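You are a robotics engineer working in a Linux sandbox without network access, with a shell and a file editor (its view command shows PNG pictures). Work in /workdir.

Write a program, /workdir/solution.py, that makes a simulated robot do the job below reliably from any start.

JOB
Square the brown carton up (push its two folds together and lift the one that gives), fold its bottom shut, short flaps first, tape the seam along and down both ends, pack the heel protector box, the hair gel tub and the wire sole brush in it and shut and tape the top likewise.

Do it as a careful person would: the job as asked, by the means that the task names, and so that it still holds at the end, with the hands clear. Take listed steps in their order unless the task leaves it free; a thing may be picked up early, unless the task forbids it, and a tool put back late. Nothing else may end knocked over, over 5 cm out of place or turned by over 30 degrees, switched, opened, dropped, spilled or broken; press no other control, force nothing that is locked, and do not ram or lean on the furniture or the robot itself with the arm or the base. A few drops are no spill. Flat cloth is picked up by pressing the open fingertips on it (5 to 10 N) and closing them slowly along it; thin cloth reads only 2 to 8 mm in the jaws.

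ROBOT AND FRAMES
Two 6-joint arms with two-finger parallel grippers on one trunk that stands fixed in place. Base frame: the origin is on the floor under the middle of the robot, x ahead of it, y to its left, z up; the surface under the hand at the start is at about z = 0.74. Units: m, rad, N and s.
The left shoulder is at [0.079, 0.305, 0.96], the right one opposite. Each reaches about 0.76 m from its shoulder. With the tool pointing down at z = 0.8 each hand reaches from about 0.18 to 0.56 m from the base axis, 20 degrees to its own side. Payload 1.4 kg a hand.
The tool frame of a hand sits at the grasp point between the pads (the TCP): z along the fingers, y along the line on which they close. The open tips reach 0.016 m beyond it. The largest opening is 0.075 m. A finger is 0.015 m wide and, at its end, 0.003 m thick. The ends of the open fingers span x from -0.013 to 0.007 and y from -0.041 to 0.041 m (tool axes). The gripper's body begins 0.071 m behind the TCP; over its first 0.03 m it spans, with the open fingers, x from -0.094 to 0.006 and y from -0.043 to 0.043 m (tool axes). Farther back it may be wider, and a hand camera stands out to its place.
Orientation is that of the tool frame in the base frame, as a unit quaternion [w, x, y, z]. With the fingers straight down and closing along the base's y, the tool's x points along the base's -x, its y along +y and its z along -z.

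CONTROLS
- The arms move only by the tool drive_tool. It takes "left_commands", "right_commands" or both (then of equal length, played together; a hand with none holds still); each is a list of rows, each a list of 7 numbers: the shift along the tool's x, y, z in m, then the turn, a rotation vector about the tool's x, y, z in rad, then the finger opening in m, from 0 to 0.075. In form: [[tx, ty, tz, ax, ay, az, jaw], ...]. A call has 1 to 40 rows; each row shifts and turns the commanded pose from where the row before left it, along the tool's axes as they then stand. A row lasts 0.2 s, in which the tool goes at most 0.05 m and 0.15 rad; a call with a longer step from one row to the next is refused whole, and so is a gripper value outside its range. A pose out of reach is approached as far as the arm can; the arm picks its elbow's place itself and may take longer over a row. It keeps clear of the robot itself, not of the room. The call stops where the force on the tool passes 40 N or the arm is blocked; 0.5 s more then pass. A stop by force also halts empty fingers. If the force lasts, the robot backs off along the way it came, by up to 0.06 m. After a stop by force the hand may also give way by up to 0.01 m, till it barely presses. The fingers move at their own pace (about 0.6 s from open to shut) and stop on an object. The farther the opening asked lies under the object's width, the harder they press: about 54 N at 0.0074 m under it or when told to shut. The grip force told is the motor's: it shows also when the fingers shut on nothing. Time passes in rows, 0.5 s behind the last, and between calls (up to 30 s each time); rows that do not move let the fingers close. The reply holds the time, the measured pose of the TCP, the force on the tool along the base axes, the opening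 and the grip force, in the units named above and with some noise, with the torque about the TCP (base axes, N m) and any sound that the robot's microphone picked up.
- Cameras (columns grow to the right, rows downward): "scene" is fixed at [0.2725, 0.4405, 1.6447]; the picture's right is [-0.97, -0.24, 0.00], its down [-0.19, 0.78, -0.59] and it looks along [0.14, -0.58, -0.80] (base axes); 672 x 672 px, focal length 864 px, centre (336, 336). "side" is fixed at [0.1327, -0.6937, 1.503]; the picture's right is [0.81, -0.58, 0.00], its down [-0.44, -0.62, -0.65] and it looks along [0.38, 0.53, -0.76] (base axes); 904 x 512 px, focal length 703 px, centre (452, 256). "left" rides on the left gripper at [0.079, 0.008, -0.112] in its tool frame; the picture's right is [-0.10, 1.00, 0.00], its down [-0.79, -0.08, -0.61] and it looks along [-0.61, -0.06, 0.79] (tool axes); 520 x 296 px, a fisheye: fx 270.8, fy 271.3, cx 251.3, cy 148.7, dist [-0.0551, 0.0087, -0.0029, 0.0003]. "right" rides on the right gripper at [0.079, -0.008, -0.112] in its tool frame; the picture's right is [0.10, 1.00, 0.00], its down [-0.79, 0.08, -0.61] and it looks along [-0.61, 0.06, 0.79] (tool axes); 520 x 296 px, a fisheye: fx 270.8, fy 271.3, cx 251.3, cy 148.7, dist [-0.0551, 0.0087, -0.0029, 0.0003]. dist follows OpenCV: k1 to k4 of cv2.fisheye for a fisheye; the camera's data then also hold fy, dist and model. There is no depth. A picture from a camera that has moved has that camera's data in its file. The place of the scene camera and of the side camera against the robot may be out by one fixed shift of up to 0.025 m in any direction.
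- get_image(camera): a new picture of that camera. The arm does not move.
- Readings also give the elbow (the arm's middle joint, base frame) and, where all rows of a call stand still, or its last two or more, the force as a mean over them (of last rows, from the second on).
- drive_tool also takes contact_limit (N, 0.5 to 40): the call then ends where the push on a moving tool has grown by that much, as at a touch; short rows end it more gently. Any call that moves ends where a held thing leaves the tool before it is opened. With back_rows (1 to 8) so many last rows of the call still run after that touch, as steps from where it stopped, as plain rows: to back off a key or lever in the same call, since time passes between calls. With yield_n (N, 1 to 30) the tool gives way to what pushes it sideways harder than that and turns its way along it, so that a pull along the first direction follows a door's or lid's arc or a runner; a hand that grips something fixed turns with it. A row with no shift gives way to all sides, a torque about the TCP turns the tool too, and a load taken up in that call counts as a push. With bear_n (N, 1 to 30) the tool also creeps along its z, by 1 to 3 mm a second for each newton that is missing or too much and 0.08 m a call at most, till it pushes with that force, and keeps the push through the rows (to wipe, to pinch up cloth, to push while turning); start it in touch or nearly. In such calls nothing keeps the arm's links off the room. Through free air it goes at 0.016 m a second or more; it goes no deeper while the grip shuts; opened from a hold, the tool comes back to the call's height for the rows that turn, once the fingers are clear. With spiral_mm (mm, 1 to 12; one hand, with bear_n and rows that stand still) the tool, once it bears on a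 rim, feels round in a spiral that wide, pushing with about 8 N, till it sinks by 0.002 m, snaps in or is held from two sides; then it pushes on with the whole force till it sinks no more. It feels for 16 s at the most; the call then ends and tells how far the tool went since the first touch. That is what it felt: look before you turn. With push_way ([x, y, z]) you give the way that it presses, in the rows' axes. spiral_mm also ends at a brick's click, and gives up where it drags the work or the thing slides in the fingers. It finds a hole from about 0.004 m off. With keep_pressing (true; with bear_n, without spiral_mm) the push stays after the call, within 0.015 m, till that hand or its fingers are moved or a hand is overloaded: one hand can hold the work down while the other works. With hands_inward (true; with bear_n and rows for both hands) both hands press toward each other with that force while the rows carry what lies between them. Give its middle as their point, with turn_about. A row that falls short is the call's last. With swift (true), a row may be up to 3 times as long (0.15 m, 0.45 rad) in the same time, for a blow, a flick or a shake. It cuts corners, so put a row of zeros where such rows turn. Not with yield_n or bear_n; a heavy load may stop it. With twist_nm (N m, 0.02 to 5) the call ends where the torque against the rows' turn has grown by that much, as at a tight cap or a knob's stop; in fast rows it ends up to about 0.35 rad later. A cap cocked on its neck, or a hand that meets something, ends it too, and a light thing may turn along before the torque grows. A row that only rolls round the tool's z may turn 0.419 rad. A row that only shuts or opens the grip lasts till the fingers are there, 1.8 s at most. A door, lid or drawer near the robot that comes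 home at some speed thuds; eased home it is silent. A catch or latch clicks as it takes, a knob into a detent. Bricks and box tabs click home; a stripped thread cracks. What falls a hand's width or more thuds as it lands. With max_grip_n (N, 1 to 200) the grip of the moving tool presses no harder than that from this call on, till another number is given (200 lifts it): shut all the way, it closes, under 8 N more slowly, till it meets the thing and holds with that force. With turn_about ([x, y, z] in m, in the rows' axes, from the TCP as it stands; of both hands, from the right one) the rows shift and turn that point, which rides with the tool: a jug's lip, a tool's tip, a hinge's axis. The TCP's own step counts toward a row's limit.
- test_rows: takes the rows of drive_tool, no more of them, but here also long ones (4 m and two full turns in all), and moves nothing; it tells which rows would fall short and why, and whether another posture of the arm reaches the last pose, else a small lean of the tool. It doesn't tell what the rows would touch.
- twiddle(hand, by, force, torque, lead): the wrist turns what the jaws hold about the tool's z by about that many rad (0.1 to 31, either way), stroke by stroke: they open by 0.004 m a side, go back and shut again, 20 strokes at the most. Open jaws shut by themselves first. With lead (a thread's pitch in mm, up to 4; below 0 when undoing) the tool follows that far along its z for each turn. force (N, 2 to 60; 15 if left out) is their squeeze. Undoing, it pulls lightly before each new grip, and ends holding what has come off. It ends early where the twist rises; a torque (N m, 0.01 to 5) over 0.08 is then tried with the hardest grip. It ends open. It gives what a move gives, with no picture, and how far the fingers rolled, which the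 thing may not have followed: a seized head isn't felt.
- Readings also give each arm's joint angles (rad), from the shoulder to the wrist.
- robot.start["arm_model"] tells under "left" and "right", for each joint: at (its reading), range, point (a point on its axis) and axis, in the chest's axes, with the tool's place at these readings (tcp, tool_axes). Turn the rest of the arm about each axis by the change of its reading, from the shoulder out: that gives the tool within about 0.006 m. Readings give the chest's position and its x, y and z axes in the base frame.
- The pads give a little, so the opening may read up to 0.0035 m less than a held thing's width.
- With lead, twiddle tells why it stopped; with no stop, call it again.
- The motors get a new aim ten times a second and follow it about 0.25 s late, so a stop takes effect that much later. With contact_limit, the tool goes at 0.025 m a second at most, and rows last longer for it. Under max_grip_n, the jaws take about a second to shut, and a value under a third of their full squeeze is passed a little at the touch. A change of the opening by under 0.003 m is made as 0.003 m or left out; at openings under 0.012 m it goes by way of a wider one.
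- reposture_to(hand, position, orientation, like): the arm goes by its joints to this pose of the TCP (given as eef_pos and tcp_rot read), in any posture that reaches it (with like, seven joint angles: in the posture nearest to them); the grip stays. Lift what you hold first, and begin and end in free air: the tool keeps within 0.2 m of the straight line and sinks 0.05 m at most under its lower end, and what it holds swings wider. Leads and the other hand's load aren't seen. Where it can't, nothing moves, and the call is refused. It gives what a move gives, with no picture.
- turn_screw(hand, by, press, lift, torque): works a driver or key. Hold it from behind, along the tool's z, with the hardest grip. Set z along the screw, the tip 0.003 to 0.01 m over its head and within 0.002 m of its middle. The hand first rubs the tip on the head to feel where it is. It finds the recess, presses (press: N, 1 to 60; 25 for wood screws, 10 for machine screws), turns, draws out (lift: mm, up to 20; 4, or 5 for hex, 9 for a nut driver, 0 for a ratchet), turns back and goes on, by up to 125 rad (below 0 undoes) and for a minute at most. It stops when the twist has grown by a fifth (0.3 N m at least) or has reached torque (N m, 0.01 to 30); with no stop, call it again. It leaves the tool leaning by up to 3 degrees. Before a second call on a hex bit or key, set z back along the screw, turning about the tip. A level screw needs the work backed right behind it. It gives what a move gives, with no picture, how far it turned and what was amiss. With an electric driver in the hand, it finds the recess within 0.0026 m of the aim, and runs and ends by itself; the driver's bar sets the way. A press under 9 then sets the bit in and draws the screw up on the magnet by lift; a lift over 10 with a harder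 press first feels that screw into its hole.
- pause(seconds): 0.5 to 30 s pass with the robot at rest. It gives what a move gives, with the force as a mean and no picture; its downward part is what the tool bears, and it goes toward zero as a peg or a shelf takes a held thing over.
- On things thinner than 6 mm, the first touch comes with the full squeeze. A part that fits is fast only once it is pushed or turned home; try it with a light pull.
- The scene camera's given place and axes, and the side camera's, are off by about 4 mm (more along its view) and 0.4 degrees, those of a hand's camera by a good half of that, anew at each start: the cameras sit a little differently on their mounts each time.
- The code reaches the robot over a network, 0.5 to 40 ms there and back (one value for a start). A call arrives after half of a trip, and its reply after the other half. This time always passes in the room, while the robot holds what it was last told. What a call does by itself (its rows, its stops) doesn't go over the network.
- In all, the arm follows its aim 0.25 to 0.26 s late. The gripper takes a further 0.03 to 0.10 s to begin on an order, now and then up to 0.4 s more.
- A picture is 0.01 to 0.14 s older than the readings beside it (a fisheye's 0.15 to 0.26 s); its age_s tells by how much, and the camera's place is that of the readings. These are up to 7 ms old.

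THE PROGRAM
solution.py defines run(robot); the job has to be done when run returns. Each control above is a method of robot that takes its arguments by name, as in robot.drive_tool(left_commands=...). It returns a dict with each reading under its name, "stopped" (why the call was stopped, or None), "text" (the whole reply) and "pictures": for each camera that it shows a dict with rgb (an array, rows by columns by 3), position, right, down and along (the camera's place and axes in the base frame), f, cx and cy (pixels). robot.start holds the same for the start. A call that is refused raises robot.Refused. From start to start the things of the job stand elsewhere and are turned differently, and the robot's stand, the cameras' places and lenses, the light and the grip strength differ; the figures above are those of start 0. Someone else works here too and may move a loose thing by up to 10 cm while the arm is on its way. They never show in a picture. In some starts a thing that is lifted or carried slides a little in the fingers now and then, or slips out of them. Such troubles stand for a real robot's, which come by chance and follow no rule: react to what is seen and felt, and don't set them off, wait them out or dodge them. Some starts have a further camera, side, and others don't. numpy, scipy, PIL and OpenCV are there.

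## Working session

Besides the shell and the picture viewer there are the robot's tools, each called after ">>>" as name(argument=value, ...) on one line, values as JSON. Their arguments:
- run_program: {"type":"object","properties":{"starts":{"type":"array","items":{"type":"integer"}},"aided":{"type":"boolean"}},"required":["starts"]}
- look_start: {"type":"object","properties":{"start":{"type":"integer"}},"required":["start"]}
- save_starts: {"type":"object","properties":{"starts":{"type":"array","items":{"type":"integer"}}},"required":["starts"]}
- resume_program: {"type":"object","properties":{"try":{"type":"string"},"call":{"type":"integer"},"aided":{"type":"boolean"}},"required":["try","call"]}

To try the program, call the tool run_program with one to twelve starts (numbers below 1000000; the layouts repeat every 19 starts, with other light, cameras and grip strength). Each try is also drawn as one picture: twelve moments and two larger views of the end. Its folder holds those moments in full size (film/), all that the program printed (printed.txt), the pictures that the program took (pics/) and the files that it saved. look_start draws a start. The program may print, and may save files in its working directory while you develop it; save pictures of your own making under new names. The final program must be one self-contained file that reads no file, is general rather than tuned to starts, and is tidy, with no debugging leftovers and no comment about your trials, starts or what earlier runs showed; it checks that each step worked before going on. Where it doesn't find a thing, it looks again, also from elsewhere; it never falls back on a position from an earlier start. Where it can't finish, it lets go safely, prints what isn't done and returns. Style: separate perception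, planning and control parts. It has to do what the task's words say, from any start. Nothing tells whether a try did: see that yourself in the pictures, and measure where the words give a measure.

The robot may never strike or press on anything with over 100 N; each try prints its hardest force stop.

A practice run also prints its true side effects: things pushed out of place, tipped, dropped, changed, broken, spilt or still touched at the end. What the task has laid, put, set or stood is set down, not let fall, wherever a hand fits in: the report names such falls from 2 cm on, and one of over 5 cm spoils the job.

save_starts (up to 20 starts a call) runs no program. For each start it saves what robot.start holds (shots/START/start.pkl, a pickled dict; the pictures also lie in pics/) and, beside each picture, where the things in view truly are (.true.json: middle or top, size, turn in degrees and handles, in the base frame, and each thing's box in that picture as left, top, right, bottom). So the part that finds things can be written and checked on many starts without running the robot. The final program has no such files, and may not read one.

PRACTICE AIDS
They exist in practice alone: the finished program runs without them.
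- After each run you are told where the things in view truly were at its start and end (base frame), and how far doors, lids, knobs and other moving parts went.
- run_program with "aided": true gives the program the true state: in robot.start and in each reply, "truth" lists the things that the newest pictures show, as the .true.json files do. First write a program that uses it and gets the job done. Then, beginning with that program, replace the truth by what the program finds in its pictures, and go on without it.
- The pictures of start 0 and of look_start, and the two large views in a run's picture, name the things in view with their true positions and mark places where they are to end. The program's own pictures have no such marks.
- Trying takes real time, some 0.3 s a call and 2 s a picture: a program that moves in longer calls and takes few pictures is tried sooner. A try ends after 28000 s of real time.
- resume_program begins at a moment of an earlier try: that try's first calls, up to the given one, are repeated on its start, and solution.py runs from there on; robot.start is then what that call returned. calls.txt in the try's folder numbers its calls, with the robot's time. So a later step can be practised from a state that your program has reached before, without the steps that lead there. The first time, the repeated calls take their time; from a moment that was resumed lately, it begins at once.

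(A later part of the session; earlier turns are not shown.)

```bash
cd /workdir && wc -l src/*.py && cat tools/mk.sh
```

```text
  170 src/a_geom.py
   62 src/b0_camera.py
  115 src/b1_things.py
  146 src/b8_space.py
  369 src/b9_plans.py
  212 src/c_control.py
  262 src/d_steps.py
  208 src/dbg.py
 1544 total
#!/bin/bash
# usage: mk.sh exp/foo.py  -> builds an experiment as solution.py
cd /workdir
cat $(ls src/[a-d]_*.py src/[a-d][0-9]_*.py 2>/dev/null | sort) src/dbg.py "$@" > solution.py
python3 -m py_compile solution.py
```

```bash
cd /workdir && cat src/d_steps.py && cat src/dbg.py
```

```text
# =============================================================================
# The job, step by step
# =============================================================================

PARKS = {"left": pose((0.26, 0.44, 1.0), hand(0.5)), "right": pose((0.24, -0.55, 1.0), hand(-0.9))}
SQUARING_YAW, TIPPING_YAW, TAPING_YAW = np.array([-100, -108, -56]) * DEG


def part(paths, first, last=None):
    return {arm: path[first:last] for arm, path in paths.items()}


class Job:
    def __init__(self, rig, eye):
        self.rig, self.eye = rig, eye
        self.left, self.right = rig.arms

    @property
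    def carton(self):
        return self.eye.carton

    def solids(self):
        return [TABLE_TOP, *TRUNK, *self.eye.blocks(), *self.carton.panels().values()]

    def take(self, arm, path, jaw, name, balls, weight, heavy_at):
        """Grip a thing along the first half of a transfer and lift it."""
        rig = self.rig
        self.approach({arm: path}, jaw)
        rig.move(arm, path[1], speed=0.08)
        rig.settle(arm)
        rig.grip(arm, SHUT)
        hold = inverse(arm.pose) @ self.eye.lift(name)
        arm.carry(placed(hold, balls), weight, apply(hold, heavy_at))
        rig.move(arm, path[2], speed=0.08)
        DBG('took', name, arm.width, I(hold[:3, 3], 1000))
        return hold

    def put(self, arm, path, jaw, name, goal):
        """Set the held thing down along the second half of a transfer and leave it."""
        rig = self.rig
        rig.travel(arm, path[3][0], self.solids(), speed=0.18)
        rig.settle(arm)
        rig.move(arm, path[4], speed=0.06)
        arm.carry()
        rig.move(arm, (path[4][0], -Z * 2), speed=0.06)
        rig.move(arm, path[4], jaw=jaw)
        rig.grip(arm, jaw)
        rig.move(arm, path[5], speed=0.1)
        self.eye.set_down(name, goal)

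    def park(self, *arms):
        for arm in arms or self.rig.arms:
            self.rig.travel(arm, PARKS[arm.side], self.solids())

    def approach(self, paths, *jaws):
        """Bring the hands to the first stages of their paths."""
        for (arm, path), jaw in zip(paths.items(), jaws):
            if path is None:
                raise Trouble("the %s hand cannot get there" % arm.side)
            self.rig.travel(arm, path[0][0], self.solids(), jaw)
        for arm in paths:
            self.rig.settle(arm)

    # ----- the carton as a whole

    def carry(self, goals):
        """Take the carton by a flap to the first of these places that a hand can reach."""
        rig, blocks = self.rig, self.eye.blocks()
        plans = ((arm, goal, plan_carry(arm, self.carton, goal.frame, blocks, rig.other(arm).balls()))
                 for goal in goals for arm in rig.arms)
        arm, goal, path = next((plan for plan in plans if plan[2]), (None, None, None))
        if path is None:
            raise Trouble("no hand can carry the carton on")
        DBG('carry', arm.side, cs(goal), arm.note)
        self.approach({arm: path}, PINCH_JAW)
        rig.move(arm, path[1], speed=0.06)
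        rig.grip(arm, SHUT)
        rig.move(arm, path[2], speed=0.08, spin=0.4)
        rig.move(arm, *path[3:-2], speed=0.1, spin=0.5)
        rig.settle(arm)
        rig.move(arm, path[-2], speed=0.05)
        rig.grip(arm, PINCH_JAW)
        rig.move(arm, path[-1], speed=0.08)
        self.eye.look(goal)
        SHOW('free')

    # ----- the flaps

    def work_in(self, arm, path, steady):
        """Fold a short flap along a path while the other hand keeps to its stage.

        Where the flap's corner jams on a long flap the hand eases off, and the sleeve then slips square.
        """
        rig = self.rig
        for before, stage in zip(path, path[1:]):
            way = unit(stage[0][:3, 3] - before[0][:3, 3])
            for _ in range(5):
                stopped = rig.creep({arm: [stage], rig.other(arm): [steady]}, most=13, tries=3, near=0.009)
                if not stopped and arm.lag @ way < 0.013:
                    break
                SHOW('jam')
                arm.trim = np.zeros(6)
                rig.move(arm, shifted(arm.aim, -arm.lag - unit(arm.lag + 1e-6 * Z) * 0.006), speed=0.08)
            else:
                raise Trouble("a short flap jams")

    def pinch_crease(self, arm, path):
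        rig = self.rig
        rig.creep({arm: path[8:10]}, most=12, near=0.008)
        SHOW('down')
        rig.grip(arm, 0.023)
        SHOW('pinched %.4f' % arm.width)
        rig.grip(arm, 0.052)
        arm.trim = np.zeros(6)
        rig.move(arm, path[10], speed=0.15)

    def crease_left_flap(self):
        """Bend the left flap so far over that it stays down, while the right hand keeps the sleeve square."""
        left, right, rig, blocks = self.left, self.right, self.rig, self.eye.blocks()
        brace = plan_brace(right, self.carton, blocks)
        self.approach({right: brace}, 0.03)
        rig.move(right, brace[1], speed=0.06)
        rig.settle(right)
        rig.grip(right, SHUT)
        rig.move(right, *brace[2:6], speed=0.06, spin=0.4)
        self.eye.look(self.carton.folded({RIGHT: BRACING}))
        SHOW('braced'); MARK()
        crease = plan_crease(left, self.carton, LEFT, blocks, *balls_along(right, brace[5:7], 0.004))
        DBG(left.note)
        self.approach({left: crease}, CREASE_JAW)
        rig.move(left, crease[1], speed=0.1)
        self.work_in(left, crease[1:8], brace[5])
        right.trim = np.zeros(6)
        rig.move(right, brace[6], speed=0.08, spin=0.5)
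        self.pinch_crease(left, crease)
        rig.move(right, brace[7], speed=0.08, spin=0.5)
        rig.grip(right, 0.03)
        rig.move(right, brace[8], speed=0.08)
        self.eye.look(self.carton.folded({LEFT: 82 * DEG, RIGHT: 15 * DEG}))
        SHOW('creased'); MARK()
        if self.carton.flaps[1][LEFT] < 0.9: raise Trouble('crease')

    def take_long_flap(self, side):
        left, rig = self.left, self.rig
        roll = plan_roll(left, self.carton, side, self.eye.blocks())
        self.approach({left: roll}, 0.036)
        rig.move(left, roll[1], speed=0.08)
        rig.grip(left, SHUT)
        if left.width < 0.0015:
            raise Trouble("the fingers missed a long flap")
        rig.move(left, roll[2])
        self.eye.look()
        SHOW('pinch'); MARK()
        return roll

    def roll_long_flap(self, side, roll):
        left, rig = self.left, self.rig
        left.trim = np.zeros(6)
        rig.move(left, *roll[3:8], roll[7], roll[7], *roll[8:10], speed=0.1, spin=0.5)
        rig.grip(left, 0.016)
        rig.move(left, roll[10], speed=0.08)
        self.eye.look(self.carton.folded({side: 40 * DEG}))
        SHOW('let go')

    def fold_flaps(self):
        left, right, rig, blocks = self.left, self.right, self.rig, self.eye.blocks()
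        roll = self.take_long_flap(NEAR)
        tuck = plan_tuck(right, self.carton, blocks, left.balls(), np.vstack(balls_along(left, roll[3:], 0.016)))
        DBG(right.note)
        self.approach({right: tuck}, SHUT)
        rig.move(right, tuck[1], speed=0.1)
        self.work_in(right, tuck[1:9], roll[2])
        SHOW('tucked')
        self.roll_long_flap(NEAR, roll)
        right.trim = np.zeros(6)
        rig.move(right, tuck[-1], speed=0.12)
        self.park(right)
        self.eye.look(self.carton.folded(SHORTS_IN))
        SHOW('trapped'); MARK()
        self.roll_long_flap(FAR, self.take_long_flap(FAR))

    def clamp(self):
        path = plan_clamp(self.left, self.carton, self.eye.blocks())
        self.approach({self.left: path}, OPEN)
        for stage, (_, jaw) in zip(path[1:], CLAMPING[1:]):
            self.rig.creep({self.left: [stage]}, most=22, jaws={self.left: [jaw]}, near=0.004)
        SHOW('clamp')

    # ----- the tape

    def plan_gun(self, grips, start, goal):
        space = around(self.eye.blocks(but="gun"), self.carton, balls=self.left.balls())
        return plan_transfer(self.right, grips, start, goal, (space, space), OPEN)

    def move_gun(self, goal):
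        path = self.plan_gun(Gun.CARRYING, self.eye.gun, goal)
        self.take(self.right, path, OPEN, "gun", Gun.BALLS, Gun.WEIGHT, Gun.HEAVY_AT)
        self.put(self.right, path, OPEN, "gun", goal)

    def draw_gun(self, hold, moments):
        """Lead the roller through some moments. Returns the hold, corrected by where the last of them was felt."""
        right = self.right
        for stage in plan_taping(self.carton, hold, moments):
            self.rig.creep({right: [stage]}, most=10, tries=2, speed=0.05)
            ROLLER()
        if not right.push.any():
            return hold
        way = unit(right.push)
        short = way * (way @ (apply(right.aim, right.point) - apply(right.pose, right.point)))
        return inverse(right.pose) @ shifted(right.pose @ hold, short)

    def tape(self):
        left, right, rig, rack = self.left, self.right, self.rig, self.eye.gun
        fetch = self.plan_gun(Gun.TAPING, rack, rack)
        hold = self.take(right, fetch, OPEN, "gun", Gun.BALLS, Gun.WEIGHT, Gun.HEAVY_AT)
        self.clamp()
        self.eye.look(self.carton.folded(dict.fromkeys(range(4), 90 * DEG)))
        right.point = apply(hold, Gun.ROLLER)
        self.approach({right: plan_taping(self.carton, hold, UP_AND_ON)}, None)
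        MEM['tape'] = hold, rack, fetch
        MARK()
        self.lay_tape(hold)
        self.put(right, fetch, OPEN, "gun", rack)

    def lay_tape(self, hold):
        left, right, rig, u = self.left, self.right, self.rig, self.carton.frame[:3, 0]
        hold = inverse(right.pose) @ self.eye.see_held("gun", right.pose @ hold)
        right.point = apply(hold, Gun.ROLLER)
        self.draw_gun(hold, UP_AND_ON[1:])
        left.trim = np.zeros(6)
        rig.move(left, shifted(left.pose, Z * 0.03 - u * 0.03), shifted(left.pose, Z * 0.06 - u * 0.1), speed=0.1)
        self.park(left)
        hold = self.draw_gun(hold, ALONG)
        right.point = apply(hold, Gun.ROLLER)
        self.draw_gun(hold, OVER)
        MEM['hold'] = hold; SHOW('over'); MARK()
        self.tape_down(hold)

    def tape_down(self, hold):
        left, right, rig = self.left, self.right, self.rig
        balls = np.vstack(balls_along(right, plan_taping(self.carton, hold, OVER[-1:] + DOWN + CUTTING[:-1]), Gun.HANDLE))
        steady = plan_steady(left, self.carton, self.eye.blocks(), balls)
        DBG(left.note)
        self.approach({left: steady}, SHUT)
        rig.creep({left: steady[1:]}, tries=2)
        hold = self.draw_gun(hold, DOWN)
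        right.point = apply(hold, Gun.ROLLER)
        SHOW('down')
        for stage in plan_taping(self.carton, hold, CUTTING):
            rig.creep({right: [stage]}, tries=1, speed=0.05)
            ROLLER()
            if "snap" in rig.reply["text"]:
                break
        else:
            raise Trouble("the tape is not cut")
        right.trim = left.trim = np.zeros(6)
        rig.move(right, shifted(right.aim, -self.carton.frame[:3, 0] * 0.03), speed=0.06)
        rig.move(left, steady[0], speed=0.1)
        self.park(left)
        SHOW('cut')


# ---- development helpers
import pickle, sys, os, json
np.set_printoptions(precision=4, suppress=True, linewidth=200)
MEM={}
import io
class _P(pickle.Pickler):
    def persistent_id(s,o): return o.__name__ if isinstance(o,type) and globals().get(o.__name__) is o and o.__module__==__name__ else None
    def reducer_override(s,o):
        if type(o).__module__==__name__ and not isinstance(o,type) and hasattr(o,'__dict__') and not callable(o): return (object.__new__,(type(o),),o.__dict__)
        return NotImplemented
class _U(pickle.Unpickler):
    def persistent_load(s,n): return globals()[n]
def pdump(o,f):
    with open(f,'wb') as h: _P(h).dump(o)
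def pload(f):
    with open(f,'rb') as h: return _U(h).load()
def _key(r):
    return '/workdir/states/'+'_'.join(str(v) for v in [r['time_s'],*r['left_eef_pos'],*r['right_eef_pos']])+'.pkl'
def mark(rig,tag=''):
    """remember the bookkeeping so that a try can be resumed here"""
    rig.rest(); MEM['n']=rig.robot.n
    pdump(dict(arms=[{k:v for k,v in a.__dict__.items() if k not in ('kin','body','pose','force','moment','width','q')} for a in rig.arms],mem=MEM),_key(rig.reply))
    print('MARK',tag,'t',rig.reply['time_s'],'call',rig.robot.n)
class Counter:
    def __init__(s,r): s._r=r; s.n=0; s.start=r.start; s.Refused=r.Refused
    def __getattr__(s,k):
        f=getattr(s._r,k)
        def g(**kw):
            s.n+=1
            return f(**kw)
        return g
def get_rig(robot):
    robot=Counter(robot)
    rig=Rig(robot, robot.start.get('arm_model') or pickle.load(open('/workdir/shots/0/start.pkl','rb'))['arm_model'])
    r=robot.start; now=np.array([r['time_s'],*r['left_eef_pos'],*r['right_eef_pos']])
    cand=sorted((np.linalg.norm((np.array(f[:-4].split('_'),float)-now)*([0.002]+[1]*6)),-os.path.getmtime('/workdir/states/'+f),f) for f in os.listdir('/workdir/states'))
    if r['time_s']>0: print('resume at',now,'nearest',cand[0][0])
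    if r['time_s']>0 and cand[0][0]<0.03:
        d=pload('/workdir/states/'+cand[0][2])
        if 'arms' in d:
            for a,v in zip(rig.arms,d['arms']): a.__dict__.update(v)
        else:
            for a,t,j in zip(rig.arms,d['told'],d['jaw']): a.told=t; a.aim=t; a.jaw=j
        MEM.update(d['mem']); robot.n=MEM.get('n',0)
    return rig
def tip_pose(p,R):
    return pose(np.array(p)-0.016*R[:,2],R)
def flat_frame(th):
    c=th['brown carton']
    return pose([c['centre'][0],c['centre'][1],0.74],rot(Z*c['yaw']*DEG))
def things(reply):
    t=reply.get('truth')
    if t is None: return {}
    if isinstance(t,dict): t=t.get('things',t)
    return {x['name']:x for x in t}
def tr(rig, names=None):
    th=things(rig.reply)
    out=[]
    c=th.get('brown carton')
    w=th.get('brown carton left wall') or th.get('brown carton right wall')
    if w and w['now']>60: out.append(box_str(th))
    elif c: out.append(f"C{c['centre']} y{c['yaw']:.0f} t{c['tilt']}".replace(', ',' '))
    g=lambda n: f"{th['brown carton '+n]['now']:.0f}" if 'brown carton '+n in th else '?'
    if th:
        out.append('W '+g('left wall')+' '+g('right wall'))
        for e in ('bottom','top'): out.append(e[0]+' '+' '.join(g(f'{s} {e} flap') for s in ('left','right','front','back')))
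    for n in names or []:
        if n in th: out.append(f"{n.split()[-1]} {th[n]['centre']} y{th[n]['yaw']} t{th[n].get('tilt')}".replace(', ',' '))
    return '|'.join(out)
def I(v,k=1): return '('+' '.join(f'{x*k:.0f}' for x in v)+')'
def st(rig, tag, arms=None, names=None):
    s=f"[{tag}] "
    for a in (rig.arms if arms is None else arms):
        d=a.pose[:3,3]-a.aim[:3,3]
        s+=f"{a.side[0].upper()}{I(a.pose[:3,3],1000)} lag{I(d,1000)} F{I(a.force)} "
    extra=''
    print(s+tr(rig,names), ('STOP '+str(rig.reply['stopped'])[:80]) if rig.reply.get('stopped') else '', extra or '')
_n=[0]
def snap(rig, tag, *cams):
    for c in cams:
        r=rig.robot.get_image(camera=c)
        if 'truth' in r: rig.reply=dict(rig.reply, truth=r['truth'])
        p=r['pictures'][c]
        _n[0]+=1
        cv2.imwrite(f"s{_n[0]:03d}_{tag}_{c}.png", p['rgb'][:,:,::-1])
        pickle.dump(dict(pic=p, truth=things(r), q={a.side:a.q for a in rig.arms}, pose={a.side:a.pose for a in rig.arms}), open(f"s{_n[0]:03d}_{tag}_{c}.pkl",'wb'))

LOG=[]
_follow=Rig.follow
def _logged(self,*a,**k):
    for arm,p in a[0].items():
        m=min(arm.kin.margin(arm.loaded(*(s if isinstance(s,tuple) else (s,NO_FORCE)))) for s in p)
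        if m<0.01: print('!!MARGIN',arm.side,round(m,3))
    r=_follow(self,*a,**k)
    extra=[l for l in self.reply['text'].split('\n') if not l.startswith(('time_s','left_','right_','chest','left joints allow','right joints allow')) and 'stops so far' not in l]
    if extra: print('  <'+' | '.join(extra).replace('heard: ','').replace('; the commanded pose is now the measured one','').replace('stopped in ','')[:150]+'>',end='')
    LOG.append(dict(t=self.reply['time_s'],stop=r,truth=things(self.reply),**{x.side:dict(told=x.told.copy(),aim=x.aim.copy(),text=self.reply['text'],pose=x.pose.copy(),q=x.q.copy(),F=x.force.copy(),M=x.moment.copy(),w=x.width) for x in self.arms}))
    with open('log.pkl','ab') as f: pickle.dump(LOG[-1],f)
    return r
Rig.follow=_logged
def load_log(d):
    out=[]
    with open(d+'/log.pkl','rb') as f:
        while True:
            try: out.append(pickle.load(f))
            except EOFError: return out

def true_carton(th):
    NAMES={0:'right',1:'front',2:'left',3:'back'}
    g=lambda n: th.get('brown carton'+n)
    w=g(' left wall') or g(' right wall')
    ang=w['now'] if w else 180-g(' back wall')['now'] if g(' back wall') else 90
    c=Carton(np.eye(4),(ang-90)*DEG); A=[];B=[]
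    for s,n in NAMES.items():
        t=g('' if n=='front' else f' {n} wall')
        if t: A.append(apply(c.wall(s),[0,0.0018,0])); B.append(t['centre'])
        for e,en in ((-1,'bottom'),(1,'top')):
            t=g(f' {n} {en} flap')
            if t: A.append(c.flap(s,e)[:3,3]); B.append(t['pivot']); c.flaps[e][s]=t['now']*DEG
    A=np.array(A);B=np.array(B)
    if len(A)<3: return None
    R=Rotation.align_vectors(B-B.mean(0),A-A.mean(0))[0].as_matrix()
    c.frame=pose(B.mean(0)-R@A.mean(0),R)
    return c
def box_str(th):
    c=true_carton(th)
    return '?' if c is None else f"box{I(c.frame[:3,3],1000)} yaw{yaw_of(c.frame)/DEG:.0f} up{I(c.frame[:3,2],100)}"
def true_blocks(th, carton=True, skip=()):
    out=[]
    for n,t in th.items():
        if 'size' in t and 'centre' in t and not n.startswith('brown') and n not in skip:
            out.append(Block(pose(t['centre'],rot(Z*t['yaw']*DEG)),t['size']))
    if carton and true_carton(th): out+=list(true_carton(th).panels().values())
    return out
def see(rig,cams=('scene','side')):
    """merge what the fixed cameras truly show into MEM['th']"""
    th={k:v for k,v in MEM.get('th',{}).items() if not k.startswith('brown')}
    for c in cams:
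        try: th.update(things(rig.robot.get_image(camera=c)))
        except rig.robot.Refused: pass
    MEM['th']=th; rig.reply=dict(rig.reply,truth=list(th.values()))
    return th
def why(arm,stages,jaw,k=3):
    """which stage, ball and block bind the best reachable candidates"""
    m=np.min([arm.margin(s.poses,s.push) for s in stages],0); ok=np.flatnonzero(m>0.05)
    if not len(ok): print('no reach; best',m.max(),[round(float(arm.margin(s.poses,s.push).max()),2) for s in stages]); return
    B=[arm.body.balls(arm.kin.joints(s.poses[ok]),arm.held(jaw)) for s in stages]
    room=np.array([s.space.room(b) for s,b in zip(stages,B)])
    for j in np.argsort(-room.min(0))[:k]:
        i=room[:,j].argmin(); d=stages[i].space.distances(B[i][j][2:]); w=np.unravel_index(d.argmin(),d.shape)
        print(' z',I(stages[i].poses[ok[j]][:3,2],100),'x',I(stages[i].poses[ok[j]][:3,0],100),'rooms',I(room[:,j],1000),'ball,block',int(w[0]),int(w[1]),I([d.min()],1000))

def named_like(c,R):
    z180=lambda c: Carton(c.frame@pose(R=rot(Z*math.pi)),c.skew,{e:np.roll(c.flaps[e],2) for e in (-1,1)})
    return max((c,c.flipped(),z180(c),z180(c.flipped())),key=lambda k:np.trace(k.frame[:3,:3].T@R))
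def true_sheet(th):
    F=flat_frame(th); return Carton.lying(F[0,3],F[1,3],yaw_of(F),88*DEG)
def cs(c): return f"c{I(c.frame[:3,3],1000)} yaw{yaw_of(c.frame)/DEG:.0f} z{I(c.frame[:3,2],100)} sk{c.skew/DEG:.0f} +{I(c.flaps[1]/DEG)} -{I(c.flaps[-1]/DEG)}"

class TrueEye:
    """stands in for perception while the steps are developed"""
    def __init__(s,rig):
        s.rig=rig; s.carton=None; s.th={}
        if 'eye' in MEM: s.__dict__.update(MEM['eye'])
        else: s.th.update(things(rig.robot.start))
    def save(s): MEM['eye']={k:v for k,v in s.__dict__.items() if k!='rig'}
    def look(s,expected=None,cams=('scene','side')):
        th={}
        for c in cams:
            try: th.update(things(s.rig.robot.get_image(camera=c)))
            except s.rig.robot.Refused: pass
        old=expected or s.carton; CTX.pop('R',None); s.th={k:v for k,v in s.th.items() if not k.startswith('brown')}; s.th.update(th)
        c=true_carton(th)
        if c is not None:
            if old is None: old=true_sheet(th)
            s.carton=named_like(c,old.frame[:3,:3])
        s.save(); return s.carton
    NAMES={'gun':'red tape gun','box':'heel protector box','tub':'hair gel tub','brush':'wire sole brush'}
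    held=()
    def frame(s,name): t=s.th[s.NAMES[name]]; return pose(t['centre'],rot(Z*t['yaw']*DEG))
    @property
    def gun(s): return s.frame('gun')
    def blocks(s,but=None):
        out=true_blocks(s.th,False,[s.NAMES.get(n) for n in (but,'gun',*s.held)])
        return out+(Gun.blocks(s.gun) if 'gun' not in (but,*s.held) and 'red tape gun' in s.th else [])
    def lift(s,name): s.look(); s.held=(*s.held,name); s.save(); return s.frame(name)
    def set_down(s,name,goal):
        s.held=tuple(n for n in s.held if n!=name); s.look(); print('set',name,I(s.frame(name)[:3,3]-goal[:3,3],1000),round(wrap(yaw_of(s.frame(name))-yaw_of(goal))/DEG),'tilt',s.th[s.NAMES[name]].get('tilt'))
    def see_held(s,name,T):
        s.look(); t=s.th[s.NAMES[name]]; c=np.array(t['centre']); d=unit(c-t['handles'][0]); e=unit(-T[:3,:3]@vec(-0.095,-0.0177,0))
        print('held off',I((c-T[:3,3])@s.carton.frame[:3,:3],1000),I(np.cross(e,d)@s.carton.frame[:3,:3]/DEG)); return pose(c,rot(np.cross(e,d))@T[:3,:3])

CTX={}
def DBG(*a): print(*a)
def MARK(): mark(CTX['rig'])
def SHOW(tag,cams=('scene',)):
    rig=CTX['rig']; th={}
    for c in cams: th.update(things(rig.robot.get_image(camera=c)))
    c=true_carton(th); old=CTX['eye'].carton
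    if c is not None and old is not None: c=named_like(c,CTX.get('R',old.frame[:3,:3])); CTX['R']=c.frame[:3,:3]
    print(f'[{tag}]',cs(c).replace('z(0 0 100)','').replace('-0 ','0 ').replace('-0)','0)').replace('z(0 0 100)','').split(' -(')[0] if c else '?',*[a.side[0].upper()+I(apply(a.pose,a.point)-apply(a.aim,a.point),1000)+I(a.force) for a in rig.arms])
def get_job(robot):
    rig=get_rig(robot); eye=TrueEye(rig); CTX.update(rig=rig,eye=eye); return Job(rig,eye)
def ROLLER():
    R=CTX['rig'].right; c=CTX['eye'].carton
    print(I((apply(R.pose,R.point)-apply(R.aim,R.point))@c.frame[:3,:3],1000)+I(R.force@c.frame[:3,:3]),end=' ')
```

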